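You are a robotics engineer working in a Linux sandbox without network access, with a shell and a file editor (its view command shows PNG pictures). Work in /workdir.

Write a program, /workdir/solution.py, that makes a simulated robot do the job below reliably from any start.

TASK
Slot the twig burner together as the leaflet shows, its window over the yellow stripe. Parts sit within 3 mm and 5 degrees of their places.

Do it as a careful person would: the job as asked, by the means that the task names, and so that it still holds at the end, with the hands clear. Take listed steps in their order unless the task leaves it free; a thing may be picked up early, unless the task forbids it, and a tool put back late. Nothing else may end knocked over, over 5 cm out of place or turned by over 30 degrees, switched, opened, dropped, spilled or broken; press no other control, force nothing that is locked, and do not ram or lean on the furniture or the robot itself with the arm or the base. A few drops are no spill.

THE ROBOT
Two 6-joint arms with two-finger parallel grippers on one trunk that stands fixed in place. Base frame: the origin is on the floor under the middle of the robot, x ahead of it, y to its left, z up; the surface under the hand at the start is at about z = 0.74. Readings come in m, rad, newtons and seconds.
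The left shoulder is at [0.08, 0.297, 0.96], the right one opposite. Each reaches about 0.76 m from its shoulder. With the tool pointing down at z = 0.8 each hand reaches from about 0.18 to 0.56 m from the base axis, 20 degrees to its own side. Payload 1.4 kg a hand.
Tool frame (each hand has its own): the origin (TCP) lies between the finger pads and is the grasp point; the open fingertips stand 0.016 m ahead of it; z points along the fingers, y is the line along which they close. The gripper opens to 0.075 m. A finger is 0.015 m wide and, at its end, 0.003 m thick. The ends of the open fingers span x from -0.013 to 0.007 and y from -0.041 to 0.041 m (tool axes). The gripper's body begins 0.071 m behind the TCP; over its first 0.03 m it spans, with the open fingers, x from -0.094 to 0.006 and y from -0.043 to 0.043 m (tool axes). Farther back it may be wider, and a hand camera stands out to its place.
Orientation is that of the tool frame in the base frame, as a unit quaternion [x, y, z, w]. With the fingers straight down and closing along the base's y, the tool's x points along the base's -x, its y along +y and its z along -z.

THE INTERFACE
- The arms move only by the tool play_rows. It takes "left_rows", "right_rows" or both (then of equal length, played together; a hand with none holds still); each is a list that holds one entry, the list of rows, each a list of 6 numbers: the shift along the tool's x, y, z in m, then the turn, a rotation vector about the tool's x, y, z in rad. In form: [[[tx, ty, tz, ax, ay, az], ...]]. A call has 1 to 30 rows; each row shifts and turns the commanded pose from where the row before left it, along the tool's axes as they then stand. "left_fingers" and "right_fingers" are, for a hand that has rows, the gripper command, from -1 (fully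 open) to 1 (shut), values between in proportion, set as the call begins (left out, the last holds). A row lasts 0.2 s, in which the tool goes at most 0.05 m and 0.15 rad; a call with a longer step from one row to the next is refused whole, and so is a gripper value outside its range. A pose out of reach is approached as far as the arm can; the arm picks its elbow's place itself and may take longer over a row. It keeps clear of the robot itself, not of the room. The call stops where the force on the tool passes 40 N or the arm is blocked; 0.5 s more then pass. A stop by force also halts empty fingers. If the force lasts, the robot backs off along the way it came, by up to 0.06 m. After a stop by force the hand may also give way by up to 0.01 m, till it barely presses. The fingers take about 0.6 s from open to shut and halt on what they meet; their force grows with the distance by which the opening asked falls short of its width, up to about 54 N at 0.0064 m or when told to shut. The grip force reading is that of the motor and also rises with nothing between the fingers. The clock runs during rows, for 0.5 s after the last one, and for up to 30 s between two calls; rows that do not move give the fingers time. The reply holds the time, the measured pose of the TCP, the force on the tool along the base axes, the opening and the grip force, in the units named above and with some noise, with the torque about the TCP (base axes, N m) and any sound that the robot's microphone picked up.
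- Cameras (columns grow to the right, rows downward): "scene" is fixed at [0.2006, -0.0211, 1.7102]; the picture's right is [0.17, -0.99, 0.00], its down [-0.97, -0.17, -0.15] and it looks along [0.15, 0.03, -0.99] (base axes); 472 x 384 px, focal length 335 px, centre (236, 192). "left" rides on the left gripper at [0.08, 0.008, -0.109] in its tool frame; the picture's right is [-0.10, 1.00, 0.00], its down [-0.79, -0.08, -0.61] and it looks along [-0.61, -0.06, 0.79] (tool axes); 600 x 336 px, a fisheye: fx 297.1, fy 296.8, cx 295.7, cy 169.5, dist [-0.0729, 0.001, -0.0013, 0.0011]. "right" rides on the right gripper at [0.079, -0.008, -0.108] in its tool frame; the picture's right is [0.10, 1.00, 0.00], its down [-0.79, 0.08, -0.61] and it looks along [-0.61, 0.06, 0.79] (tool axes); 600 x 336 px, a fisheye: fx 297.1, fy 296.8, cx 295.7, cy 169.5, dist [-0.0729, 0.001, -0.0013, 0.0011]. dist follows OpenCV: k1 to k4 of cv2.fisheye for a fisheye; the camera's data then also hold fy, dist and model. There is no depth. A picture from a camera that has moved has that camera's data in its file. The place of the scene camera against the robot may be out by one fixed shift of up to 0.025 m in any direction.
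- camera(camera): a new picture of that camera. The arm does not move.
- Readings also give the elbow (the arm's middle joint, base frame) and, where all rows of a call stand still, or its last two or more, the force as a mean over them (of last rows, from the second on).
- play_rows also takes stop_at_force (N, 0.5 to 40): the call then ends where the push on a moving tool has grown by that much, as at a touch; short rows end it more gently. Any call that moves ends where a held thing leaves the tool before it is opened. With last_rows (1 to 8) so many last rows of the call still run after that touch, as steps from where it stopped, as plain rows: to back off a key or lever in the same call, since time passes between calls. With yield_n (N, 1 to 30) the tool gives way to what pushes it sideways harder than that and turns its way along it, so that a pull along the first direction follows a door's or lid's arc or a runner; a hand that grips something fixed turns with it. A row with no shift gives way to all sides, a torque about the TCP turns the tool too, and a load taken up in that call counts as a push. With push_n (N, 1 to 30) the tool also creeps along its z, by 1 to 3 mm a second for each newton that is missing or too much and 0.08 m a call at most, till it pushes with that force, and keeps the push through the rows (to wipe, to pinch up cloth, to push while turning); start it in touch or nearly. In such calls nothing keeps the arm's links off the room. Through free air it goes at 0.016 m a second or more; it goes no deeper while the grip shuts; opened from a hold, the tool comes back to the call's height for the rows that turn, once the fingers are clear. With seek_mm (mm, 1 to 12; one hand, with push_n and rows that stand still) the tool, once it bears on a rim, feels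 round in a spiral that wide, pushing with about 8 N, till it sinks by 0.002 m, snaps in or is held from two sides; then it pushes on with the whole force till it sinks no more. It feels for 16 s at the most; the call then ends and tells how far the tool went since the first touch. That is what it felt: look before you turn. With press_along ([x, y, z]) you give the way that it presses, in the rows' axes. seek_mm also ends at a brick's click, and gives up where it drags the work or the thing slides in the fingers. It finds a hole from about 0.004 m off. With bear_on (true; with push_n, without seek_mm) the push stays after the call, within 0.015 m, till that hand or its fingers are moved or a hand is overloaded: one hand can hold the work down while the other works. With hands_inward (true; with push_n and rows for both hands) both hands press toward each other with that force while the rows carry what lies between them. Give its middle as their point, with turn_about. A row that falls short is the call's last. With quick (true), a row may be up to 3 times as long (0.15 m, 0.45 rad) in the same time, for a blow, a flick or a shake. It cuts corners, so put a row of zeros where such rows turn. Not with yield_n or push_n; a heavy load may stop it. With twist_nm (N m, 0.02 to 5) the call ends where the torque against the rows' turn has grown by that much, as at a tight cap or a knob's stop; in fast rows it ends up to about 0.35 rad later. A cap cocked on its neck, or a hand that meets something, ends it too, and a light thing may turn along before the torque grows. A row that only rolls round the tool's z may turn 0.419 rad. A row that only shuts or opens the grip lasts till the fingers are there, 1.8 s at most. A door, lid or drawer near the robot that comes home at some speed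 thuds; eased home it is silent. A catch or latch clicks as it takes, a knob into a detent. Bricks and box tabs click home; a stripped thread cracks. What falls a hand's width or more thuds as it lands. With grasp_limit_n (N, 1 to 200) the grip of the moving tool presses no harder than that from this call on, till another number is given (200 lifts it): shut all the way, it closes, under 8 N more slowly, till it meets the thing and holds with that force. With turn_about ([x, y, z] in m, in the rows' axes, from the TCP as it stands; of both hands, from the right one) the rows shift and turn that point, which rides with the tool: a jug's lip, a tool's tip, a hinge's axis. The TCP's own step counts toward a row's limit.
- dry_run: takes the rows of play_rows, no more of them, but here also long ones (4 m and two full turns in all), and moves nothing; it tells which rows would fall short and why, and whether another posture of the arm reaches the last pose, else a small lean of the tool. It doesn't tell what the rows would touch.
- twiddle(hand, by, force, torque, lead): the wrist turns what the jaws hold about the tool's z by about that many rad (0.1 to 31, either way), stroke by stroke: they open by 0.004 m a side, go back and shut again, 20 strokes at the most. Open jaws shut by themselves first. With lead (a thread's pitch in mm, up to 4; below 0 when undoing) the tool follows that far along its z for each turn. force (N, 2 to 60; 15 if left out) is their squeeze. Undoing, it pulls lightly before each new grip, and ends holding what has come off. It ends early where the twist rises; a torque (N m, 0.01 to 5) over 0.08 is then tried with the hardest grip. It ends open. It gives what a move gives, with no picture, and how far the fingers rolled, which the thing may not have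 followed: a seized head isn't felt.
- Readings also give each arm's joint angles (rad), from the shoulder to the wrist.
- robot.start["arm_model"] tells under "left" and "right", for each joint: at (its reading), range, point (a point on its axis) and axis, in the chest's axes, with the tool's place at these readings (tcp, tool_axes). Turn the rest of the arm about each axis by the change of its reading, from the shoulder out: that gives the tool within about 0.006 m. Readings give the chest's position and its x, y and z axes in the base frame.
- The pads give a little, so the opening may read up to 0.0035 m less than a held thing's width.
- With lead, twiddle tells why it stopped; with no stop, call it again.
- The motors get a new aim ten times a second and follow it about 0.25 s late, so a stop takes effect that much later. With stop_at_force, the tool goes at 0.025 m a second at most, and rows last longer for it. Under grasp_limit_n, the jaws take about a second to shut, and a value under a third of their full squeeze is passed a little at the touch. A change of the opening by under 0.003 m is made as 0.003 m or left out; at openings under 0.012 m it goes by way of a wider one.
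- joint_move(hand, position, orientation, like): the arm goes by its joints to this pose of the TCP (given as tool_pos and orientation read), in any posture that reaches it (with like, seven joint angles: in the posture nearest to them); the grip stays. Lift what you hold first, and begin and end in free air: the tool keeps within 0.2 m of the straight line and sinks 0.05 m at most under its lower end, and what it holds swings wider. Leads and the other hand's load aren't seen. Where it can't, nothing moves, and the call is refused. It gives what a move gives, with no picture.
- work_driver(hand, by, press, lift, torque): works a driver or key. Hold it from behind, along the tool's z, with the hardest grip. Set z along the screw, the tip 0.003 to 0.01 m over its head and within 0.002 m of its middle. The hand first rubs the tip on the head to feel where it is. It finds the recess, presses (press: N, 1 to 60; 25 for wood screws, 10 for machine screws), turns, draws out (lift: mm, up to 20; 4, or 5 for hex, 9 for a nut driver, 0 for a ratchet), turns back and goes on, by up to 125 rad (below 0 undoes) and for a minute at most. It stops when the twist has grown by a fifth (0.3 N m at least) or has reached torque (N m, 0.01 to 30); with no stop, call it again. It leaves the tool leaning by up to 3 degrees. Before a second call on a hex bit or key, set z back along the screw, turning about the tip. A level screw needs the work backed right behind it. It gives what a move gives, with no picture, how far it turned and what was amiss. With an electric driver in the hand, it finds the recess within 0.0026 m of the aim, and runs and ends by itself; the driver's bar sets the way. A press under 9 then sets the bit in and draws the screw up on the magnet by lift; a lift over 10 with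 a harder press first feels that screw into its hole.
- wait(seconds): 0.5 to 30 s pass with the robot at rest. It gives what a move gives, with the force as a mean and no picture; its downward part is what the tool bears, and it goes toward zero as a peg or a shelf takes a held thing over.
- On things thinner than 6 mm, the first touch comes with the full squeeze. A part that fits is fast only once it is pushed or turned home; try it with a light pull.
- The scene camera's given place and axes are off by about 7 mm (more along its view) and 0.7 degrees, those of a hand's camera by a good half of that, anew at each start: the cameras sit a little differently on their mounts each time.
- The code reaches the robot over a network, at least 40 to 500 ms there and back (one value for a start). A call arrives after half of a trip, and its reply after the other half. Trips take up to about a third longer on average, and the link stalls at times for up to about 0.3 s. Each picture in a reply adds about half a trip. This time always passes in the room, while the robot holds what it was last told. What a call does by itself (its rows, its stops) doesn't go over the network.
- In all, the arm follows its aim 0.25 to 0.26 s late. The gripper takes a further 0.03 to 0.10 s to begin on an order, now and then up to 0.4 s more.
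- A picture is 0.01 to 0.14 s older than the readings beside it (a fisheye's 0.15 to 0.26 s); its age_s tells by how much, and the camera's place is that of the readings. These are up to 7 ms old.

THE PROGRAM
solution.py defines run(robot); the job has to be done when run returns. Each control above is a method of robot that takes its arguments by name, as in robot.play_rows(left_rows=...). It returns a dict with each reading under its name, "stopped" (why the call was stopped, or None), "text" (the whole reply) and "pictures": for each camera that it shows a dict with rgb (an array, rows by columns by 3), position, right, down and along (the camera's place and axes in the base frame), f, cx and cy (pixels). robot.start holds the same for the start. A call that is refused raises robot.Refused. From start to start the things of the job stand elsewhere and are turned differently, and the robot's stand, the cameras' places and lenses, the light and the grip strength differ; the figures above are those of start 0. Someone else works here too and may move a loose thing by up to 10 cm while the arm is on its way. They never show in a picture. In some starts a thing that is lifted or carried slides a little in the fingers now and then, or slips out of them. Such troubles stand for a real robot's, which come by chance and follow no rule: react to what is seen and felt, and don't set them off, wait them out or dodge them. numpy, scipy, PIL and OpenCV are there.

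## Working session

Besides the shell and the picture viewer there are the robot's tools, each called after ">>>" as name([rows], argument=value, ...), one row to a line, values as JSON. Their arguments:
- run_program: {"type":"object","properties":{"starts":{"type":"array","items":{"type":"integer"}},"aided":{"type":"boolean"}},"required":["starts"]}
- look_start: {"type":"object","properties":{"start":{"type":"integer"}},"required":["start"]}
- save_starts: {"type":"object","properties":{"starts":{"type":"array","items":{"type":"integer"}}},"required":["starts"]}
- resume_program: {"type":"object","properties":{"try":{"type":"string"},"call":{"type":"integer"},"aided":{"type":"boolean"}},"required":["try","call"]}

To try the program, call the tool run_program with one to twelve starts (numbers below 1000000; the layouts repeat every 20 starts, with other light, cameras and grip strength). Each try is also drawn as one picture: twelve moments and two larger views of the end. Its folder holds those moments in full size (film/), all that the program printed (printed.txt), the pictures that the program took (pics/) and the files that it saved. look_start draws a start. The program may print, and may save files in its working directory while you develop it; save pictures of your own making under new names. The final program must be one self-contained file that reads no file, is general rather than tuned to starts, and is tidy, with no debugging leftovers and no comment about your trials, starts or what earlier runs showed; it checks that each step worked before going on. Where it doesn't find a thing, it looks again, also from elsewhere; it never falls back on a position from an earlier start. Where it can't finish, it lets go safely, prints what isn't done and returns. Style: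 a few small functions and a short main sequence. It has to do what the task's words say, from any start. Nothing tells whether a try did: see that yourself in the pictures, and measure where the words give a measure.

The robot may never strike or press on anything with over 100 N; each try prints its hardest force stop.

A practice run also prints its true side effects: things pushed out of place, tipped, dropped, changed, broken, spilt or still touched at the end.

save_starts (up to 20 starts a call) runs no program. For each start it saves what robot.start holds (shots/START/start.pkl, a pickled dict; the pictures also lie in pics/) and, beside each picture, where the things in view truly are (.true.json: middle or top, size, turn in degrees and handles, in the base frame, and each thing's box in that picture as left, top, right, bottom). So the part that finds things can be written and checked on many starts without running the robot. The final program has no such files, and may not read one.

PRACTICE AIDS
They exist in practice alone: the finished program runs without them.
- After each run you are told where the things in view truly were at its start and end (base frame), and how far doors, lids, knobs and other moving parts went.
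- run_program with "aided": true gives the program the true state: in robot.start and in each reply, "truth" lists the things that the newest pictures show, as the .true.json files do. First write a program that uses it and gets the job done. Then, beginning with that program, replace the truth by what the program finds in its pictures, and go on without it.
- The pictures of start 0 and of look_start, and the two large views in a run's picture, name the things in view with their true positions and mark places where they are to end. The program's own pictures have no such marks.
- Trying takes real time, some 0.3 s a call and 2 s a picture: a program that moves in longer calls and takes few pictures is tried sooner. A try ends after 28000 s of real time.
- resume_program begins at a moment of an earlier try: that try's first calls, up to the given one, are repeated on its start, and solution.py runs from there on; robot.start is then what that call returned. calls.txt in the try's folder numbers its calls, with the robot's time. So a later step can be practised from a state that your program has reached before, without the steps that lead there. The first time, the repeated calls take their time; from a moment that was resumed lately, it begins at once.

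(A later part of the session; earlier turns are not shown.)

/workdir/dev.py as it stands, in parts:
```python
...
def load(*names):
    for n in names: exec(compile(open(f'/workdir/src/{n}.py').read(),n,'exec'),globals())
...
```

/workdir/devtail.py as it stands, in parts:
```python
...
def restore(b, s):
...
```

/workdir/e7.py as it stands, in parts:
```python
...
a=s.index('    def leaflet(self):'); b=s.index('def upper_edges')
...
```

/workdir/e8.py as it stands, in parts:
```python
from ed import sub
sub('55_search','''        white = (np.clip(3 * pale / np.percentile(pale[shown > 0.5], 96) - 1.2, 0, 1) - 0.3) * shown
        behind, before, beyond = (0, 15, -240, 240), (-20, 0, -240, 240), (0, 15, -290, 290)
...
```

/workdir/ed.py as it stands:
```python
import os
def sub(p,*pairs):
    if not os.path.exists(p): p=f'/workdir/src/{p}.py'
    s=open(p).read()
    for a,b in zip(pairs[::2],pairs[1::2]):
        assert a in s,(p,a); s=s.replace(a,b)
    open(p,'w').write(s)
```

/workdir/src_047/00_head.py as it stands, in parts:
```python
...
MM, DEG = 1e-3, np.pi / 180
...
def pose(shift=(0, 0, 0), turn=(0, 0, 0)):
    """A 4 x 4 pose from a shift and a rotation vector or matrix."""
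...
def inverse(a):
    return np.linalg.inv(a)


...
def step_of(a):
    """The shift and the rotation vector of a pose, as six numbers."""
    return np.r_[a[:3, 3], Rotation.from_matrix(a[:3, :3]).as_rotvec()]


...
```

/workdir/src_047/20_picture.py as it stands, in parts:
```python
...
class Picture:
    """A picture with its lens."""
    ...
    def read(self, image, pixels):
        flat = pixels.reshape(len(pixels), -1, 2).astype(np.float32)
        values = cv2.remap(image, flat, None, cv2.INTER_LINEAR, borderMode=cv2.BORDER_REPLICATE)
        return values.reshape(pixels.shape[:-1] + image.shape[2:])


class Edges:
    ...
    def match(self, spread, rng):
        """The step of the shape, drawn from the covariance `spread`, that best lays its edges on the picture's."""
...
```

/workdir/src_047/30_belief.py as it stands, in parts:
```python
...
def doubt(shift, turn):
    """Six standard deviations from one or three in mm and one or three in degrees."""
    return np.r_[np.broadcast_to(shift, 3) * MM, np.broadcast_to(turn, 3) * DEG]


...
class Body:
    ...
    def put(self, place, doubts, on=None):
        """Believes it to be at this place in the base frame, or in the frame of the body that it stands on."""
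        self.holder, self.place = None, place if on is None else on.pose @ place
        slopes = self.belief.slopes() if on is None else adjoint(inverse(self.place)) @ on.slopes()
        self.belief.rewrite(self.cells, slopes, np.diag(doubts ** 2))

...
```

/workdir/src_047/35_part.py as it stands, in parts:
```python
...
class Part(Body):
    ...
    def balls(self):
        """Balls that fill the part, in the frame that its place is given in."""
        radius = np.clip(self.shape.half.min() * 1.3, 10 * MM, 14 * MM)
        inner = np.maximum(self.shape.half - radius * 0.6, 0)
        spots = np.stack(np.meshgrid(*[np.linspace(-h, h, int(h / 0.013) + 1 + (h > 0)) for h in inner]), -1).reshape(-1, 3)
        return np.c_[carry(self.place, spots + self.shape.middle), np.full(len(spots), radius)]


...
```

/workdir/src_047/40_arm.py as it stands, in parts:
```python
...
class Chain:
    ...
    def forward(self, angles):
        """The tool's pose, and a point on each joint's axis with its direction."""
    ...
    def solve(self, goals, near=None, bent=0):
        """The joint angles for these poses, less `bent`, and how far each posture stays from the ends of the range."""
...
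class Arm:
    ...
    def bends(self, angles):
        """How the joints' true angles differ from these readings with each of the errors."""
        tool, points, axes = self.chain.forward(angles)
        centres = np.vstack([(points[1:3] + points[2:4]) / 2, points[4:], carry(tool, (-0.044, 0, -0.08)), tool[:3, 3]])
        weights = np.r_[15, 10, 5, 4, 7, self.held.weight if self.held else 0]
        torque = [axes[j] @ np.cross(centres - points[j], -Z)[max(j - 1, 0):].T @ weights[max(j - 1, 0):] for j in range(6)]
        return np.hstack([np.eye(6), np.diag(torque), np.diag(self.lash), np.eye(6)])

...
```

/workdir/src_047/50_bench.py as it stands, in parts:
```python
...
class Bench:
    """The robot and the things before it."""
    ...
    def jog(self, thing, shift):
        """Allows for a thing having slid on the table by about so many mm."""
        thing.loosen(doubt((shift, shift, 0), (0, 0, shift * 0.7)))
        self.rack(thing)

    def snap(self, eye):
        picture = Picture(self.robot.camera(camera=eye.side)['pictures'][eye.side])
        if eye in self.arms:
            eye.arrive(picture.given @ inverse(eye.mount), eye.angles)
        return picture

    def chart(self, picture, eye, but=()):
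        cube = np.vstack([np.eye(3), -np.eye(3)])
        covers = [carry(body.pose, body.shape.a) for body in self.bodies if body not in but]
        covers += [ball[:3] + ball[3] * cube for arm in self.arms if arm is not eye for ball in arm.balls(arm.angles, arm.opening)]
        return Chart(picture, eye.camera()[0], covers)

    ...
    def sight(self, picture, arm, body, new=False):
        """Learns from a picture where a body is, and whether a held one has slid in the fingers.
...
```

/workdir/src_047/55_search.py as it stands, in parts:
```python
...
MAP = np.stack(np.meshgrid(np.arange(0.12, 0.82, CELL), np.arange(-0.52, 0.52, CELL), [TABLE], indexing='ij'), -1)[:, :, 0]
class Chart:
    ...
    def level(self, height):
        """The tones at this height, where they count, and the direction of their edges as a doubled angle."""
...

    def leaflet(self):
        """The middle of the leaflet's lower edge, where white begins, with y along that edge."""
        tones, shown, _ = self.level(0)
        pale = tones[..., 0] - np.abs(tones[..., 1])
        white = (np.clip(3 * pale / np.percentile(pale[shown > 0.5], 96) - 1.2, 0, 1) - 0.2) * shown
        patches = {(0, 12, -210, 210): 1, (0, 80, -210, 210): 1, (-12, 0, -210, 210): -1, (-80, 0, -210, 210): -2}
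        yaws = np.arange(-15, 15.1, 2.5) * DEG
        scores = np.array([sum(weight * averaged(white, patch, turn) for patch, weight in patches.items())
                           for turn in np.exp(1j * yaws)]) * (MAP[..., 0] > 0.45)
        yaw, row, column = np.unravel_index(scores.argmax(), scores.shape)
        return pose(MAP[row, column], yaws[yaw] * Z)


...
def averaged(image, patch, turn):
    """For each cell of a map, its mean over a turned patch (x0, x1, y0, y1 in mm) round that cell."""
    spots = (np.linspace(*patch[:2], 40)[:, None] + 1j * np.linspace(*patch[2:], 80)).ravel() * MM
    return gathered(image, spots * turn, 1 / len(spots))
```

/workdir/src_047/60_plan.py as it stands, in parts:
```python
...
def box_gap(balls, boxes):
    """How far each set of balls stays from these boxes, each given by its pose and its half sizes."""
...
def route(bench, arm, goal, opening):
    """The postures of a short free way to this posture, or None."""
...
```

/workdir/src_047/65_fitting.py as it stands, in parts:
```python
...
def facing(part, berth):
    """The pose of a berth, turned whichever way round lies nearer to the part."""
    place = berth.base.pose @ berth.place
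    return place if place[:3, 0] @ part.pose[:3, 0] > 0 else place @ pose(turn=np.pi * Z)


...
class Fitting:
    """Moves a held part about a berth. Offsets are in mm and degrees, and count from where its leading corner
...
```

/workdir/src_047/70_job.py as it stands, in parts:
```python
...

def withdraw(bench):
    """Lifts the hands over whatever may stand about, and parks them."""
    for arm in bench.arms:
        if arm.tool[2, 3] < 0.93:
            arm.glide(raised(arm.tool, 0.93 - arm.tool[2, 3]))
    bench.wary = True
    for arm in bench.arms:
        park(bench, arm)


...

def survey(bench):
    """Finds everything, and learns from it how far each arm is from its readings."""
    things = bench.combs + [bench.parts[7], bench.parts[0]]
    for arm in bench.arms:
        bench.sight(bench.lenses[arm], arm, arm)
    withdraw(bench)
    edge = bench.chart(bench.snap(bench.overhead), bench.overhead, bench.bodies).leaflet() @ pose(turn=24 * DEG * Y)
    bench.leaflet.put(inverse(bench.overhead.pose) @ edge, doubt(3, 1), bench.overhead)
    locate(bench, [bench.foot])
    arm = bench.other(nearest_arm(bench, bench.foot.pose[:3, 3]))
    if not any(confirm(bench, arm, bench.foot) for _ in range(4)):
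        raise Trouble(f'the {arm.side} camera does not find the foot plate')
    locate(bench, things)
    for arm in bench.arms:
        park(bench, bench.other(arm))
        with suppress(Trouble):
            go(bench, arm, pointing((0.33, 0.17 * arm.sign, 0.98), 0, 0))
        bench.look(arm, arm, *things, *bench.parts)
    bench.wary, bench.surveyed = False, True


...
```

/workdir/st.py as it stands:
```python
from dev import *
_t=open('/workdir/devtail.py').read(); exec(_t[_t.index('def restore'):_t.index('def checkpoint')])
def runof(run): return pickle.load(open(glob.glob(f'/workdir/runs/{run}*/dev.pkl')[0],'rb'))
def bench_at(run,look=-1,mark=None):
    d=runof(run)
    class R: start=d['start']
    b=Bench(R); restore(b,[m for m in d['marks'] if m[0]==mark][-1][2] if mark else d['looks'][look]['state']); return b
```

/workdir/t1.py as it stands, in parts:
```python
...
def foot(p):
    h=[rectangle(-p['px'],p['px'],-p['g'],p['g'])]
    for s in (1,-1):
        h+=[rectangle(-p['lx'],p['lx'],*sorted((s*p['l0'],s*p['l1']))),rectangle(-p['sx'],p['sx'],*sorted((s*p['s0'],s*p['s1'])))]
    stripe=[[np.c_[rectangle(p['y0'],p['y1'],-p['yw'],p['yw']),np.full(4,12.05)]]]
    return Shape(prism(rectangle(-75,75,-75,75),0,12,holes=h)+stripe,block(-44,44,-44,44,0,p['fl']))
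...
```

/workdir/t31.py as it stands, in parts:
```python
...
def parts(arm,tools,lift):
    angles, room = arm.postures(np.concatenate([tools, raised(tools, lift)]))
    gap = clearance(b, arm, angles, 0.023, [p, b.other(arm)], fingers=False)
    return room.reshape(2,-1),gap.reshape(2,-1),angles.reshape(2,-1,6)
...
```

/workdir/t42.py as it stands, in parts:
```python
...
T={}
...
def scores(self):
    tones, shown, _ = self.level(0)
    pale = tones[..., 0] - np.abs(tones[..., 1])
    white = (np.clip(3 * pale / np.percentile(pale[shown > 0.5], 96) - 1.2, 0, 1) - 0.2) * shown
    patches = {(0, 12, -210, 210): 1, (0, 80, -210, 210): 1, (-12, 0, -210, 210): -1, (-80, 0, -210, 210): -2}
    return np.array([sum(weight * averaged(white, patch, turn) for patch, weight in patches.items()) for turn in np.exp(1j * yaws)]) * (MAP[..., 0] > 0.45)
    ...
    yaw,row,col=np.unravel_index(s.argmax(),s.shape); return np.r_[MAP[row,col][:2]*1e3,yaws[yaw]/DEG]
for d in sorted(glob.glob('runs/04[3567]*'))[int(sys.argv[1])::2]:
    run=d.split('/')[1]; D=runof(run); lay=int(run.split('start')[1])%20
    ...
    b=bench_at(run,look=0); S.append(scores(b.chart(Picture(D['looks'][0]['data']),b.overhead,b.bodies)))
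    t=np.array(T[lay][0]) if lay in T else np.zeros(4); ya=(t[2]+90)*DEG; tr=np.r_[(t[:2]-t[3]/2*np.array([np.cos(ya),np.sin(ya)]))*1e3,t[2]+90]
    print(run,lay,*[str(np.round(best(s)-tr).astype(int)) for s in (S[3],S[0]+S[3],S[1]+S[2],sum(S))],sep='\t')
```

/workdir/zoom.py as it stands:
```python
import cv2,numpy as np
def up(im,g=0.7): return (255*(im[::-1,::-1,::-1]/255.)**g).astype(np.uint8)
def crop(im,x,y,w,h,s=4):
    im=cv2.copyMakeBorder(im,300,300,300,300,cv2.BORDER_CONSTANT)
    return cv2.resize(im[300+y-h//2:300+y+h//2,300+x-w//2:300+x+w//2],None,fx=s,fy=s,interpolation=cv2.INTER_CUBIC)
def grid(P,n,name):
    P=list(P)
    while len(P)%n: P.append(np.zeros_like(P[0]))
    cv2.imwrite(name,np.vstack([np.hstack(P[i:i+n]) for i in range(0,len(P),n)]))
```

```bash
cd /workdir && export OMP_NUM_THREADS=1 OPENBLAS_NUM_THREADS=1 && python3 - <<'E'
s=open('t42.py').read()
s=s.replace("for s in (S[3],S[0]+S[3],S[1]+S[2],sum(S))]","for s in (S[3],S[0]+S[3]+.5*(S[1]+S[2]),sum(S),S[3]+S[4]+S[5],sum(S[4:]))]")
s=s.replace("    t=np.array(T[lay][0])","""    m=D['marks'][0][1]; idx=[i for i,L in enumerate(D['looks']) if L['call']<=m][-2:]
    for i in idx:
        b=bench_at(run,look=i); L=D['looks'][i]; S.append(scores(b.chart(Picture(L['data']),[a for a in b.arms if a.side==L['side']][0],[b.leaflet])))
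    t=np.array(T[lay][0])""").replace("tr=np.r_[(t[:2]","tr=(lay in T)*np.r_[(t[:2]").replace("for d in sorted(glob.glob('runs/04[3567]*'))","for d in sorted(glob.glob('runs/04[3567]*'),key=lambda d:int(d.split('start')[1])%20)")
open('t42.py','w').write(s)
E
(python3 t42.py 0 > /tmp/a0 & python3 t42.py 1 > /tmp/a1; wait); cat /tmp/a0 /tmp/a1 | sort -k2,2n
```

```text
043_start120	0	[ 1 15  0]	[ 4 10  2]	[ 4 15  2]	[ 1 15  0]	[14 30  2]
045_start140	0	[-11   3   0]	[-9  3  0]	[-9  3  0]	[-9 13  0]	[ 6 18  2]
047_start160	0	[-19 -10   0]	[-19 -10   0]	[-19 -10   0]	[-16 -10   0]	[-1 18  0]
043_start121	1	[-11 -11   0]	[-11  -6   0]	[-11  -6   0]	[-11  -6   0]	[  9 139 -10]
045_start141	1	[-9 56  0]	[-9 56  0]	[-9 56  0]	[-9 39  0]	[ 4 74  3]
047_start161	1	[-9 21  0]	[-9 21  0]	[-9 21  0]	[-9 26  0]	[-9 86  0]
043_start122	2	[618 -20   2]	[618 -20   2]	[618 -20   2]	[618 -20   2]	[633 -33   0]
045_start142	2	[613 -10   2]	[613 -10   2]	[615 -30   2]	[615 -30   2]	[623 -75   2]
047_start162	2	[643 -10   2]	[643 -10   2]	[630 -20  -2]	[620 -38   0]	[620 -70   0]
045_start143	3	[670   5   2]	[670   5   2]	[668   5   0]	[668   2   0]	[663 -10   2]
047_start163	3	[630  10   0]	[630  12   0]	[630  10   0]	[630  10   0]	[663  -8   2]
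043_start124	4	[ 27 154  -1]	[12 34 -1]	[12 34 -1]	[ 22 141   1]	[ 60 144   1]
045_start124	4	[ 27 154  -1]	[12 34 -1]	[10 24 -1]	[ 22 121  -1]	[ 0  1 -1]
045_start144	4	[10  9  1]	[10  9  1]	[7 9 1]	[5 9 1]	[-3  6  1]
047_start164	4	[17 16 -1]	[15 11  1]	[10  4  4]	[ 0 14 -1]	[ 0 14 -1]
043_start125	5	[-6 44  0]	[-6 41  0]	[-6 16  0]	[ -4 -11   0]	[ -4 -19   0]
045_start145	5	[ 9 -1  0]	[ 9 -6  0]	[  9 -14   2]	[ 6 -9  2]	[  1 -14   0]
047_start165	5	[ -4 -21   0]	[ -4 -36   0]	[ -4 -36   0]	[ -4 -21   0]	[  1 -16   0]
043_start126	6	[-14  15   0]	[-14  15   0]	[-14  15   0]	[-14   0   0]	[  -1 -112    5]
046_start146	6	[76 75  7]	[  6 108 -12]	[ 14 100 -15]	[   6 -112    0]	[   6 -112    0]
047_start166	6	[26 -2  0]	[26  0  0]	[ 24  90 -15]	[  6 -77   0]	[   6 -120    0]
043_start127	7	[663  30   2]	[663  30   2]	[663  30   2]	[663  25   2]	[700 -25   5]
046_start147	7	[680  35   2]	[680  35   2]	[680  35   2]	[673  45   0]	[670 -90   2]
047_start167	7	[673  12   2]	[673  12   2]	[673   7   2]	[670  27   2]	[668 -20   0]
043_start128	8	[618  62   2]	[618  62   2]	[620  57   2]	[620  62   2]	[625  75   2]
046_start148	8	[630  67   2]	[630  67   2]	[630  67   2]	[630  77   2]	[630  82   2]
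047_start168	8	[650  77   2]	[650  77   2]	[650  77   2]	[630  77   2]	[630  77   2]
043_start129	9	[-10  14   0]	[-10  14   0]	[-10  14   0]	[-10  14   0]	[  8 -11  -5]
046_start149	9	[ 8 -1  0]	[ 8 -1  0]	[ 8 -3 -2]	[ 8  2 -2]	[ 5 12 -2]
047_start169	9	[  0 -13  -2]	[  0 -13  -2]	[ -2 -11   0]	[  0 -13  -2]	[ 3 14 -2]
043_start150	10	[660  70   0]	[660  70   0]	[663  70   0]	[663  70   0]	[665  82  -2]
047_start170	10	[645  67   0]	[645 165   0]	[648 165   0]	[645  67   0]	[675 175   0]
043_start131	11	[20 -8  1]	[20 -3 -2]	[18 -8 -2]	[13 -8  4]	[ 8 94  4]
046_start151	11	[-22  12   1]	[-22  12   1]	[-20  12   1]	[-22  12   1]	[ 0 12  1]
043_start132	12	[-3  2  0]	[-3  2  0]	[-3 -3  0]	[ -3 -51   0]	[ 167 -263   15]
046_start152	12	[ 24 -26   0]	[ 27 -21   0]	[29 59 -2]	[29 59 -2]	[-1 97 -7]
046_start153	13	[678 160  -2]	[678 160  -2]	[678 165  -2]	[678 162  -2]	[680 180  -5]
045_start134	14	[-14   5   2]	[-14   5   2]	[-14   5   2]	[-17  10  -1]	[  6 100  -1]
046_start154	14	[-17   7   2]	[-17   7   2]	[-17   7   2]	[-17   7   2]	[ 8 92 -1]
045_start135	15	[-17   7   0]	[-17   7   0]	[-17 -20   0]	[-17   7   0]	[ -2 -68   0]
046_start155	15	[-27  -8   0]	[-27 -13   0]	[-27 -13   0]	[ -2  95 -15]	[ -5 -65   0]
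046_start156	16	[668   2   0]	[670  -3   0]	[668   0   0]	[668   0   0]	[663  -5  -2]
045_start137	17	[12  7  0]	[12  7  0]	[9 7 0]	[9 7 2]	[  2 117   2]
046_start157	17	[  2 -11   2]	[  2 -11   2]	[2 9 2]	[2 9 2]	[  4 117   0]
045_start138	18	[618  12  -2]	[618  10  -2]	[618  12  -2]	[618  17  -2]	[623  27  -5]
046_start158	18	[613  27  -2]	[613  25  -2]	[613  27  -2]	[613  27  -2]	[628  37  -2]
045_start139	19	[23 10  0]	[25  7  0]	[25  7  0]	[23  2  0]	[ -12 -130   -2]
047_start159	19	[-177 -175  -15]	[ 18 180 -15]	[33  0 -2]	[ -5 -90   0]	[ 190 -420    0]
```

```bash
cd /workdir && export OMP_NUM_THREADS=1 OPENBLAS_NUM_THREADS=1 && cat > t43.py <<'E'
"""leaflet from a mosaic"""
import sys,glob,json
from st import *
import dev; dev.say=lambda *a:None
T={}
for s in list(range(20))+list(range(1000,1060)):
    for f in glob.glob(f'shots/{s}/pics/*.true.json'):
        j=json.load(open(f)); L=j if isinstance(j,list) else j.get('things',j)
        for x in L:
            if x['name']=='leaflet':
                ya=(x['yaw']+90)*DEG; T[s%20]=np.r_[(x['centre'][:2]-x['size'][1]/2*np.array([np.cos(ya),np.sin(ya)]))*1e3,x['yaw']+90]
T.update({2:(618,-20,2),3:(660,5,2),7:(672,27,2),8:(628,70,2),10:(660,70,0),13:(678,160,-2),16:(668,0,0),18:(616,20,-2)})
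yaws = np.arange(-15, 15.1, 2.5) * DEG
def whites(self):
    tones, shown, _ = self.level(0)
    pale = tones[..., 0] - np.abs(tones[..., 1])
    return np.array([(np.clip(3 * pale / np.percentile(pale[shown > 0.5], 96) - 1.2, 0, 1) - 0.2) * shown, shown])
def best(W,w,eps=0.01):
    white,shown=np.tensordot(w,W,1); white=white/(shown+eps)
    patches = {(0, 12, -210, 210): 1, (0, 80, -210, 210): 1, (-12, 0, -210, 210): -1, (-80, 0, -210, 210): -2}
    s=np.array([sum(weight * averaged(white, patch, turn) for patch, weight in patches.items()) for turn in np.exp(1j * yaws)]) * (MAP[..., 0] > 0.45)
    yaw,row,col=np.unravel_index(s.argmax(),s.shape); return np.r_[MAP[row,col][:2]*1e3,yaws[yaw]/DEG]
for d in sorted(glob.glob('runs/0[34][234567]_*'))[int(sys.argv[1])::2]:
    run=d.split('/')[1]; lay=int(run.split('start')[1])%20
    try:
        D=runof(run)
        if D['looks'][0]['side']!='scene' or not D['start']['pictures']['scene']['rgb'].any(): continue
        class R: start=D['start']
        b=Bench(R)
        for arm in b.arms: b.sight(b.lenses[arm],arm,arm)
        W=[whites(b.chart(Picture(R.start['pictures'][e.side]),e)) for e in [b.overhead]+b.arms]
        b=bench_at(run,look=0); W.append(whites(b.chart(Picture(D['looks'][0]['data']),b.overhead,b.bodies)))
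    except Exception as e: continue
    E=[np.round(best(W,w,eps)-T[lay]).astype(int) for w,eps in (((0,0,0,1),.01),((1,0,0,1),.01),((1,.2,.2,1),.01),((1,.2,.2,1),.3),((1,.5,.5,1),.3))]
    bad=[abs(e[0])>40 or abs(e[1])>60 or abs(e[2])>6 for e in E]
    print(run,lay,*[str(e) if x else '.' for e,x in zip(E,bad)],sep='\t')
E
(python3 t43.py 0 > /tmp/a0 & python3 t43.py 1 > /tmp/a1; wait); cat /tmp/a0 /tmp/a1 | wc -l;  cat /tmp/a0 /tmp/a1 | grep '\[' | sort -k2,2n
```

```text
84
043_start124	4	[ 27 153  -1]	.	.	.	.
045_start124	4	[ 27 153  -1]	.	.	.	.
046_start146	6	[76 75  7]	[ 21 143 -10]	[ 19 135 -12]	[ 21 145 -12]	[  9 103 -12]
032_start89	9	[   8 -281    2]	.	.	.	[   3 -173    2]
037_start130	10	[45 10  0]	[45 10  0]	[45 10  0]	[45 10  0]	[45 10  0]
047_start170	10	.	.	.	.	[-15  95   0]
047_start159	19	[-177 -180  -15]	[ -2 110 -10]	[ 13 177 -12]	[ 13 177 -12]	[ 20 185 -15]
```

```bash
cd /workdir && PYTHONPATH=. python3 - <<'E'
from ed import sub
sub('55_search', '''    def leaflet(self):
        """The middle of the leaflet's lower edge, where white begins, with y along that edge."""
        tones, shown, _ = self.level(0)
        pale = tones[..., 0] - np.abs(tones[..., 1])
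        white = (np.clip(3 * pale / np.percentile(pale[shown > 0.5], 96) - 1.2, 0, 1) - 0.2) * shown
        patches = {(0, 12, -210, 210): 1, (0, 80, -210, 210): 1, (-12, 0, -210, 210): -1, (-80, 0, -210, 210): -2}
        yaws = np.arange(-15, 15.1, 2.5) * DEG
        scores = np.array([sum(weight * averaged(white, patch, turn) for patch, weight in patches.items())
                           for turn in np.exp(1j * yaws)]) * (MAP[..., 0] > 0.45)
        yaw, row, column = np.unravel_index(scores.argmax(), scores.shape)
        return pose(MAP[row, column], yaws[yaw] * Z)
''', '''
def leaflet_edge(charts):
    """The middle of the leaflet's lower edge, where white begins, with y along that edge."""
    white, seen = 0, 0.01
    for tones, shown, _ in (chart.level(0) for chart in charts):
        pale = tones[..., 0] - np.abs(tones[..., 1])
        white += (np.clip(3 * pale / np.percentile(pale[shown > 0.5], 96) - 1.2, 0, 1) - 0.2) * shown
        seen += shown
    patches = {(0, 12, -210, 210): 1, (0, 80, -210, 210): 1, (-12, 0, -210, 210): -1, (-80, 0, -210, 210): -2}
    yaws = np.arange(-15, 15.1, 2.5) * DEG
    scores = np.array([sum(weight * averaged(white / seen, patch, turn) for patch, weight in patches.items())
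                       for turn in np.exp(1j * yaws)]) * (MAP[..., 0] > 0.45)
    yaw, row, column = np.unravel_index(scores.argmax(), scores.shape)
    return pose(MAP[row, column], yaws[yaw] * Z)
''')
sub('70_job', '''    withdraw(bench)
    edge = bench.chart(bench.snap(bench.overhead), bench.overhead, bench.bodies).leaflet() @ pose(turn=24 * DEG * Y)
    bench.leaflet.put(inverse(bench.overhead.pose) @ edge, doubt(3, 1), bench.overhead)
''', '''    find_leaflet(bench)
''', '''def survey(bench):''', '''def find_leaflet(bench):
    """Finds the leaflet, to keep clear of it, from pictures taken before and after the arms have made way."""
    before = bench.chart(bench.snap(bench.overhead), bench.overhead, bench.bodies)
    withdraw(bench)
    after = bench.chart(bench.snap(bench.overhead), bench.overhead, bench.bodies)
    edge = leaflet_edge([before, after]) @ pose(turn=24 * DEG * Y)
    bench.leaflet.put(inverse(bench.overhead.pose) @ edge, doubt(3, 1), bench.overhead)


def survey(bench):''')
E
./sm 047_start170 1; grep -n "plate comb" runs/047_start170/log.txt | sed 's/| foot plate[^|]*//' | cut -c1-170 | tail -40
```

```text
047_start170 
  FG@32 r30L11 !55 the held thing left the to  * slip fire grate [ 620.1 -185.2  857.1]  S:s0.29 r30L11xxxxx * setback the fire grate does not go in xx
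  FG@236 r30/15L11
  LL@282 r45
  RL@326 r35
  RSP@377 l20
  LSP@425 l15 tops[ 36.1 -37.6]
  PP@471 l60/-12
  WP@538 l30 tops[ 36.5 -36.3]
  FT@599 r40
  LPB@639 l15
  UPB@680 l30/20
15:  search scene plate comb 0.45 [512.5 237.5   5. ]
26:  bearing left plate comb 0.47 0.7 698
27:| plate comb ok n199 q0.74 d0.4/0.1 
46:look 14 l | fingers ok n110 q0.79 d0.0/0.1 | liner comb ok n50 q0.74 d9.1/0.7 | plate comb ok n213 q0.78 d0.8/0.1 | bar comb ok n70 q0.76 d1.0/0.0 | flue top ok n201 q
47:look 15 r | fingers ok n110 q0.73 d0.0/0.0 | liner comb ok n118 q0.65 d1.7/0.3 | plate comb ok n156 q0.79 d1.0/0.1 | bar comb ok n58 q0.86 d0.1/0.0 | flue top ok n361 
288:look 99 l | plate comb ok n77 q0.84 d7.5/0.5 | right side plate ok n146 q0.79 d0.6/0.1 
291:look 100 l | plate comb ok n49 q0.84 d0.4/0.1 | right side plate ok n115 q0.70 d0.1/0.2 
292:look 101 l | plate comb ok n55 q0.84 d0.2/0.1 | right side plate ok n124 q0.71 d0.3/0.3 
293:look 102 l | plate comb ok n66 q0.85 d0.3/0.2 | right side plate ok n129 q0.72 d0.6/0.3 
296:look 103 l | plate comb ok n46 q0.80 d0.2/0.0 | right side plate ok n98 q0.78 d0.5/0.4 
323:look 111 l | plate comb ok n88 q0.85 d1.3/0.2 | left side plate ok n156 q0.77 d0.2/0.1 
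326:look 112 l | plate comb ok n111 q0.71 d0.4/0.1 | left side plate ok n119 q0.75 d0.5/0.3 
327:look 113 l | plate comb ok n117 q0.74 d0.1/0.1 | left side plate ok n127 q0.72 d0.5/0.2 
328:look 114 l | plate comb ok n117 q0.76 d0.1/0.1 | left side plate ok n133 q0.78 d0.5/0.2 
331:look 115 l | plate comb ok n114 q0.72 d0.4/0.1 | left side plate ok n99 q0.80 d0.4/0.3 
361:look 124 l | plate comb ok n45 q0.81 d0.2/0.0 | plain plate ok n112 q0.79 d0.2/0.1 
365:look 126 l | plate comb ok n64 q0.82 d0.4/0.1 | plain plate ok n45 q0.77 d0.1/0.1 
366:look 127 l | plate comb ok n103 q0.84 d0.9/0.1 | plain plate ok n67 q0.76 d0.1/0.1 
415:look 142 l | plate comb NO n244 q0.40 d0.0/0.0 | window plate NO n96 q0.38 d0.0/0.0 
416:look 143 l | plate comb ok n189 q0.82 d17.5/11.0 | window plate ok n118 q0.77 d0.6/1.8 
419:look 144 l | plate comb ok n122 q0.80 d0.4/0.1 | window plate ok n115 q0.77 d0.3/2.3 
420:look 145 l | plate comb ok n135 q0.81 d0.2/0.0 | window plate ok n123 q0.71 d1.2/2.5 
421:look 146 l | plate comb ok n156 q0.83 d0.1/0.1 | window plate ok n136 q0.73 d0.7/2.4 
424:look 147 l | plate comb ok n113 q0.80 d0.7/0.1 | window plate ok n120 q0.77 d0.5/0.0 
```

```bash
cd /workdir && sed -n 358,376p runs/047_start170/log.txt | cut -c1-260; python3 show.py 047_start170 124 125 126 127 128 129 s=1 n=3
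```

```text
== mark pick plain plate call 471
  grip left (0, 60, -12, 0, 0.0, 0.4)

look 124 l | foot plate ok n37 q0.84 d0.7/0.1 | plate comb ok n45 q0.81 d0.2/0.0 | plain plate ok n112 q0.79 d0.2/0.1 
  grip left (0, 60, -12, 0, 0.0, 0.4)

look 125 l | plain plate ok n55 q0.75 d0.4/0.4 
look 126 l | plate comb ok n64 q0.82 d0.4/0.1 | plain plate ok n45 q0.77 d0.1/0.1 
look 127 l | foot plate ok n14 q0.86 d0.1/0.0 | plate comb ok n103 q0.84 d0.9/0.1 | plain plate ok n67 q0.76 d0.1/0.1 
  > gripped off [152.7  -4.9  -6.2] [ -0.   -0.2 -87.5] sd [1.5 0.5 0.3] [0.2 0.2 0.3] F [ 0.6 -0.2 -0.2] w 0.0027 lag [ 2.   3.6 -1.1] tcp in part [-15.   -0.4 107.5] call 487

look 128 l | plain plate ok n77 q0.76 d0.5/0.2 
  > lifted off [153.5  -6.7  39.3] [ -0.1  -0.7 -87.1] sd [2.2 0.9 1.4] [0.2 0.9 0.3] F [ 2.2 -0.4 -3.4] w 0.0027 lag [-14.    4.5 -27.5] tcp in part [-15.   -0.1 107.1] call 491

look 129 l | plain plate ok n78 q0.75 d0.2/0.1 
== mark fit plain plate call 494

look 130 r | foot plate ok n34 q0.80 d2.3/0.4 | plain plate ok n166 q0.73 d2.2/0.1 | right side plate ok n94 q0.75 d0.4/6.4 | left side plate ok n149 q0.76 d0.7/1.9 
look 131 l | plain plate ok n77 q0.77 d0.0/0.0 | right side plate ok n62 q0.78 d3.4/0.4 
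```

View /workdir/view/a.png

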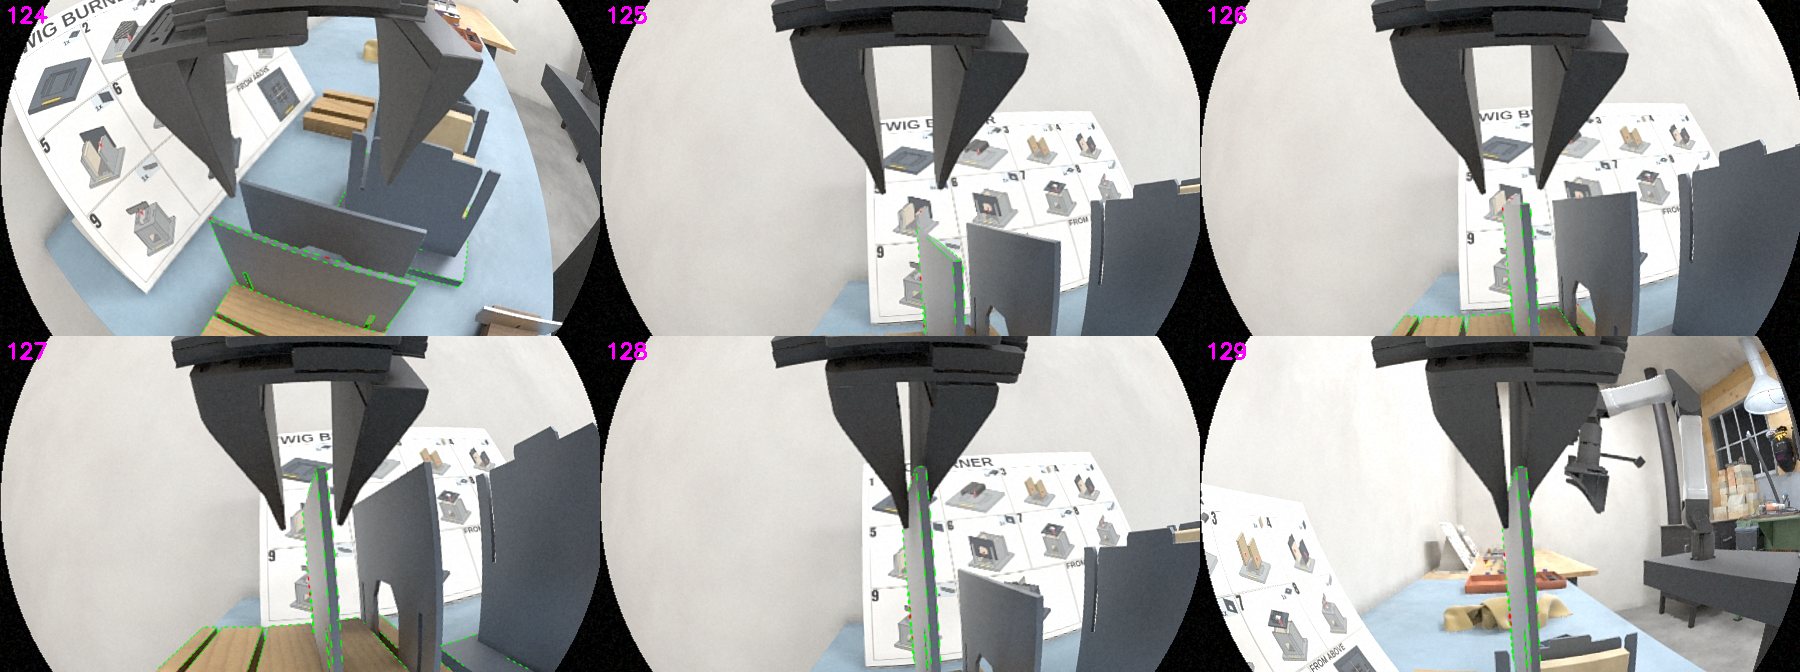

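```bash
cd /workdir && export OMP_NUM_THREADS=1 && cat > t44.py <<'E'
from st import *
import dev; dev.say=lambda *a:None
run='047_start170'; D=runof(run)
ref=bench_at(run,look=144)
for i in range(124,143):
    L=D['looks'][i]; out=[]
    for src in ('old','new'):
        b=bench_at(run,look=i); arm=[a for a in b.arms if a.side==L['side']][0]; pic=Picture(L['data'])
        b.sight(pic,arm,b.foot)
        if src=='new': b.combs[1].place=b.foot.pose@inverse(ref.foot.pose)@ref.combs[1].pose
        b.jog(b.combs[1],2)
        m=b.match(pic,arm,b.combs[1],whole=True); out.append(f'{src} n{m.count} q{m.quality:.2f}')
    print(i,L['side'],L['call'],*out, np.round(b.arms[0].tool[:3,3]*1e3), np.round(b.arms[1].tool[:3,3]*1e3))
print(step_of(bench_at(run,look=127).combs[1].pose)/doubt(1,1),step_of(ref.combs[1].pose)/doubt(1,1),step_of(ref.foot.pose)/doubt(1,1))
E
python3 t44.py
```

```text
124 left 473 old n203 q0.81 new n237 q0.35 [539. 213. 902.] [ 294. -408.  997.]
125 left 475 old n149 q0.73 new n143 q0.41 [520. 239. 893.] [ 294. -408.  997.]
126 left 480 old n184 q0.79 new n195 q0.43 [520. 231. 875.] [ 294. -408.  997.]
127 left 486 old n277 q0.81 new n262 q0.44 [520. 231. 853.] [ 294. -408.  997.]
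128 left 491 old n79 q0.70 new n77 q0.46 [521. 231. 898.] [ 294. -408.  997.]
129 left 493 old n0 q0.00 new n0 q0.00 [530. 103. 975.] [ 294. -408.  997.]
130 right 495 old n163 q0.55 new n140 q0.77 [530. 103. 975.] [ 442.   -1. 1017.]
131 left 496 old n0 q0.00 new n0 q0.00 [530. 103. 976.] [ 442.   -1. 1017.]
132 right 510 old n162 q0.57 new n128 q0.76 [529.  79. 923.] [ 442.    0. 1016.]
133 left 511 old n0 q0.00 new n0 q0.00 [530.  78. 922.] [ 442.    1. 1016.]
134 right 516 old n175 q0.54 new n128 q0.77 [528.  85. 914.] [ 442.    1. 1016.]
135 left 517 old n0 q0.00 new n0 q0.00 [529.  84. 915.] [ 442.    1. 1016.]
136 right 522 old n162 q0.55 new n128 q0.76 [529.  87. 916.] [ 442.    1. 1016.]
137 left 523 old n0 q0.00 new n0 q0.00 [529.  87. 917.] [ 442.    1. 1016.]
138 left 531 old n19 q0.40 new n31 q0.75 [530.  96. 859.] [ 442.    1. 1016.]
139 right 532 old n117 q0.51 new n88 q0.79 [530.  96. 859.] [ 442.    1. 1016.]
140 right 536 old n171 q0.57 new n129 q0.78 [532. 100. 901.] [ 442.    1. 1015.]
141 left 537 old n0 q0.00 new n37 q0.82 [532. 100. 901.] [ 442.    1. 1015.]
142 left 541 old n341 q0.37 new n324 q0.70 [537. 231. 900.] [ 297. -410. 1001.]
[533.81 250.31 739.92   0.04  -0.01   2.59] [543.38 237.18 739.91   0.05   0.01  -8.32] [481.28  80.42 740.2    0.01   0.09   0.48]
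```

```bash
cd /workdir && export OMP_NUM_THREADS=1 && cat > t45.py <<'E'
"""jumps of combs and foot after the survey; lag after lifts; sag at the end of a carry"""
import sys,glob,re
for d in sorted(glob.glob(f'runs/{sys.argv[1]}*')):
    on=False;out=[];last=''
    for l in open(d+'/log.txt'):
        if l.startswith('== mark'): on=True; last=' '.join(l.split()[2:-2])
        if on and l.startswith('look'):
            for n,a,b in re.findall(r'\| (\w+ comb|foot plate) ok n\d+ q[\d.]+ d([\d.]+)/([\d.]+)',l):
                if float(b)>1.5 or float(a)>9: out.append(f'{last} L{l.split()[1]} {n} {a}/{b}')
    print(d.split('/')[1],out)
E
python3 t45.py '04[567]'
```

```text
045_start124 []
045_start134 []
045_start135 []
045_start137 []
045_start138 []
045_start139 []
045_start140 []
045_start141 []
045_start142 []
045_start143 []
045_start144 []
045_start145 []
046_start146 []
046_start147 []
046_start148 []
046_start149 []
046_start151 []
046_start152 ['pick fire grate L12 foot plate 10.2/0.6']
046_start153 []
046_start154 []
046_start155 []
046_start156 []
046_start157 []
046_start158 []
047_start159 []
047_start160 []
047_start161 []
047_start162 []
047_start163 []
047_start164 []
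047_start165 []
047_start166 []
047_start167 []
047_start168 []
047_start169 []
047_start170 ['fit fire grate L62 foot plate 13.4/1.5', 'pick window plate L143 plate comb 17.5/11.0']
```

```bash
cd /workdir && export OMP_NUM_THREADS=1 && sed -n 490,494p runs/047_start170/calls.txt | cut -c1-400 && cat > t46.py <<'E'
from st import *
import dev; dev.say=lambda *a:None
b=bench_at('047_start170',look=128); arm=b.arms[0]; part=arm.held
f=Fitting(b,part,part.seat,np.eye(4) if facing(part,part.seat)[1,0]>0 else pose(turn=np.pi*Z))
e=bench_at('047_start170',look=129).arms[0]
goal=e.chain.solve(e.aim,e.angles)[0]
print('lag0',(arm.chain.solve(arm.aim,arm.angles)[0]-arm.angles)/DEG,'lag1',(goal-e.angles)/DEG)
for k in range(2):
    way=np.vstack([arm.angles,route(b,arm,goal,0.003)])
    for a,c in zip(way,way[1:]):
        for q in np.linspace(a,c,6):
            g=[box_gap(arm.balls(q-s*(goal-e.angles),0.003),[o.box]) for s in (0,1.5) for o in (b.parts[6],b.combs[1],b.leaflet)]
            print(arm.chain.forward(q)[0][:3,3]*1e3,np.array(g)*1e3)
    print()
E
python3 t46.py
```

```text
490 898.3 s play_rows
491 898.8 s camera
492 905.2 s play_rows
493 905.7 s camera
494 910.9 s play_rows
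lag0 [ 0.35 -1.4  -0.82 -3.31  0.48 -0.1 ] lag1 [ 0.59 -1.09 -0.18 -1.23 -1.76  0.42]
[519.13 228.59 892.47] [24.41 14.85 83.75 40.93 -7.31 89.8 ]
[526.89 227.87 910.89] [23.44 33.31 84.05 41.09 10.84 87.19]
[533.18 227.5  930.22] [22.91 52.69 86.08 41.46 29.96 88.55]
[537.91 227.49 950.34] [22.72 72.86 89.84 41.7  49.91 91.66]
[541.02 227.82 971.12] [28.4  93.66 95.34 42.77 70.63 96.52]
[542.44 228.52 992.41] [ 43.04 114.97 102.59  48.21  91.91 103.12]
[542.44 228.52 992.41] [ 43.04 114.97 102.59  48.21  91.91 103.12]
[548.41 199.58 990.33] [ 23.03 105.19 103.75   9.83  80.92 102.82]
[548.4  171.56 994.22] [ 31.97 108.63 113.4    3.71  79.94 110.56]
[ 543.64  144.12 1005.11] [ 47.22 127.24 131.2   23.13 100.11 125.96]
[ 535.42  117.83 1024.17] [ 66.41 146.64 157.44  43.31 124.64 149.35]
[ 525.57   94.33 1052.35] [104.99 175.44 186.42  76.73 149.86 180.18]
[ 525.57   94.33 1052.35] [104.99 175.44 186.42  76.73 149.86 180.18]
[ 526.39   94.17 1040.29] [ 94.24 163.21 184.31  66.12 137.91 178.03]
[ 526.8    94.09 1028.24] [ 83.97 151.16 182.66  56.07 126.16 176.42]
[ 526.8    94.09 1016.22] [ 74.28 139.29 181.44  46.77 114.63 175.34]
[ 526.39   94.17 1004.25] [ 65.33 127.64 180.66  38.51 103.32 174.79]
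[525.57  94.33 992.35] [ 57.3  116.2  180.32  31.7   92.24 174.76]

[519.13 228.59 892.47] [24.41 14.85 83.75 40.93 -7.31 89.8 ]
[526.89 227.87 910.89] [23.44 33.31 84.05 41.09 10.84 87.19]
[533.18 227.5  930.22] [22.91 52.69 86.08 41.46 29.96 88.55]
[537.91 227.49 950.34] [22.72 72.86 89.84 41.7  49.91 91.66]
[541.02 227.82 971.12] [28.4  93.66 95.34 42.77 70.63 96.52]
[542.44 228.52 992.41] [ 43.04 114.97 102.59  48.21  91.91 103.12]
[542.44 228.52 992.41] [ 43.04 114.97 102.59  48.21  91.91 103.12]
[548.41 199.58 990.33] [ 23.03 105.19 103.75   9.83  80.92 102.82]
[548.4  171.56 994.22] [ 31.97 108.63 113.4    3.71  79.94 110.56]
[ 543.64  144.12 1005.11] [ 47.22 127.24 131.2   23.13 100.11 125.96]
[ 535.42  117.83 1024.17] [ 66.41 146.64 157.44  43.31 124.64 149.35]
[ 525.57   94.33 1052.35] [104.99 175.44 186.42  76.73 149.86 180.18]
[ 525.57   94.33 1052.35] [104.99 175.44 186.42  76.73 149.86 180.18]
[ 526.39   94.17 1040.29] [ 94.24 163.21 184.31  66.12 137.91 178.03]
[ 526.8    94.09 1028.24] [ 83.97 151.16 182.66  56.07 126.16 176.42]
[ 526.8    94.09 1016.22] [ 74.28 139.29 181.44  46.77 114.63 175.34]
[ 526.39   94.17 1004.25] [ 65.33 127.64 180.66  38.51 103.32 174.79]
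[525.57  94.33 992.35] [ 57.3  116.2  180.32  31.7   92.24 174.76]
```

```bash
cd /workdir && export OMP_NUM_THREADS=1 && cat > t47.py <<'E'
from st import *
import dev; dev.say=lambda *a:None
rows=[]
for d in sorted(glob.glob('runs/047*')):
    run=d.split('/')[1]; D=runof(run)
    class R: start=D['start']
    b=Bench(R); mine=[]
    for L in D['looks']:
        if L['side']=='scene': continue
        restore(b,L['state']); arm=[a for a in b.arms if a.side==L['side']][0]
        lag=arm.chain.solve(arm.aim,arm.angles)[0]-arm.angles
        if np.abs(lag).max()>.1 or arm.tool[2,3]<.9: continue
        full=np.diag(arm.bends(arm.angles)[:,6:12]); h=arm.held; arm.held=None; own=np.diag(arm.bends(arm.angles)[:,6:12])
        mine.append(np.c_[lag,own,full-own,arm.lash,np.full(6,(arm.aim-arm.read)[2,3]),np.full(6,h is not None)])
    mine=np.array(mine); rows.append(mine)
    print(run,len(mine),*[np.linalg.lstsq(mine[:,j,1:4],mine[:,j,0]/DEG,rcond=None)[0] for j in (1,2,3)], 'z sag free/held',np.percentile(mine[mine[:,0,5]==0,0,4]*1e3,(5,50,95)),np.percentile(mine[mine[:,0,5]==1,0,4]*1e3,(5,50,95)))
A=np.concatenate(rows)
for j in range(6):
    c=np.linalg.lstsq(A[:,j,1:4],A[:,j,0]/DEG,rcond=None)[0]; print(j,c,(A[:,j,0]/DEG-A[:,j,1:4]@c).std(),A[:,j,1].mean(),A[:,j,2].std())
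E
python3 t47.py
```

```text
047_start159 93 [-0.01 -0.78 -0.2 ] [ 0.04 -0.92 -0.11] [-0.37 -3.19 -0.2 ] z sag free/held [-2.9  -0.91  3.97] [ 1.45 10.75 19.15]
047_start160 68 [ 0.   -0.91 -0.27] [-0.02 -0.2  -0.05] [ 0.23 -7.99 -0.14] z sag free/held [-2.15  1.06  3.93] [ 0.39  7.12 11.37]
047_start161 77 [-0.01 -1.15 -0.27] [ 0.06 -0.53 -0.02] [-0.39 -3.65 -0.01] z sag free/held [-4.52 -1.36  4.25] [-1.9   6.75 12.63]
047_start162 71 [ 0.02 -0.45  0.02] [-0.04 -1.44 -0.05] [ 0.17 -3.78 -0.19] z sag free/held [-2.7   0.33  4.58] [-0.99  6.48 17.19]
047_start163 82 [ 0.02 -0.75 -0.33] [-0.06 -0.62 -0.22] [ 0.37 -5.5  -0.2 ] z sag free/held [-3.09 -0.59  4.01] [-0.31 12.61 21.92]
047_start164 86 [-0.   -0.77 -0.28] [-0.01 -0.24 -0.17] [ 0.08 -5.73  0.06] z sag free/held [-1.74  0.36  3.09] [-5.18  8.86 14.03]
047_start165 62 [-0.03 -0.8  -0.5 ] [-0.01 -0.6  -0.04] [ 0.05 -5.28 -0.3 ] z sag free/held [-4.24  0.33  5.53] [-0.03 10.2  16.82]
047_start166 79 [-0.   -0.6  -0.22] [ 0.03 -0.59 -0.18] [-0.16 -8.37 -0.07] z sag free/held [-4.01 -0.81  2.41] [-5.56  8.43 15.31]
047_start167 97 [ 0.02 -1.01 -0.13] [-0.03 -0.39 -0.04] [-0.13 -5.01  0.01] z sag free/held [-3.35 -0.88  3.48] [-0.47 16.7  27.81]
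047_start168 68 [ 0.   -0.85 -0.12] [-0.03 -0.41 -0.09] [ 0.25 -5.76 -0.02] z sag free/held [-2.65  1.43  4.43] [-1.15  8.5  16.03]
047_start169 62 [ 0.01 -0.57 -0.13] [-0.02 -1.1  -0.01] [ 0.02 -3.94 -0.16] z sag free/held [-2.59  0.09  4.25] [ 1.17  6.7  15.2 ]
047_start170 72 [-0.   -0.87 -0.5 ] [ 0.01 -0.6  -0.11] [ 0.3  -7.59 -0.21] z sag free/held [-8.84 -0.56  4.76] [-1.75  9.87 19.69]
0 [ 0.    0.   -0.04] 0.2519740571872302 0.0 0.0
1 [ 0.01 -0.8  -0.2 ] 0.47362513452205357 9.098071264522254 0.516076269198537
2 [-0.01 -0.63 -0.08] 0.6626611411238057 5.976172562276773 0.34434325235606666
3 [ 0.03 -5.29 -0.09] 0.5111625135867272 0.7356518517460494 0.05842551597065428
4 [-0.3  -6.24 -0.09] 0.2870643089792004 0.08624017515341473 0.06169828052795767
5 [296.73  -3.17  -0.18] 0.29524610920409894 2.829461057414157e-05 0.0022651076590545324
```

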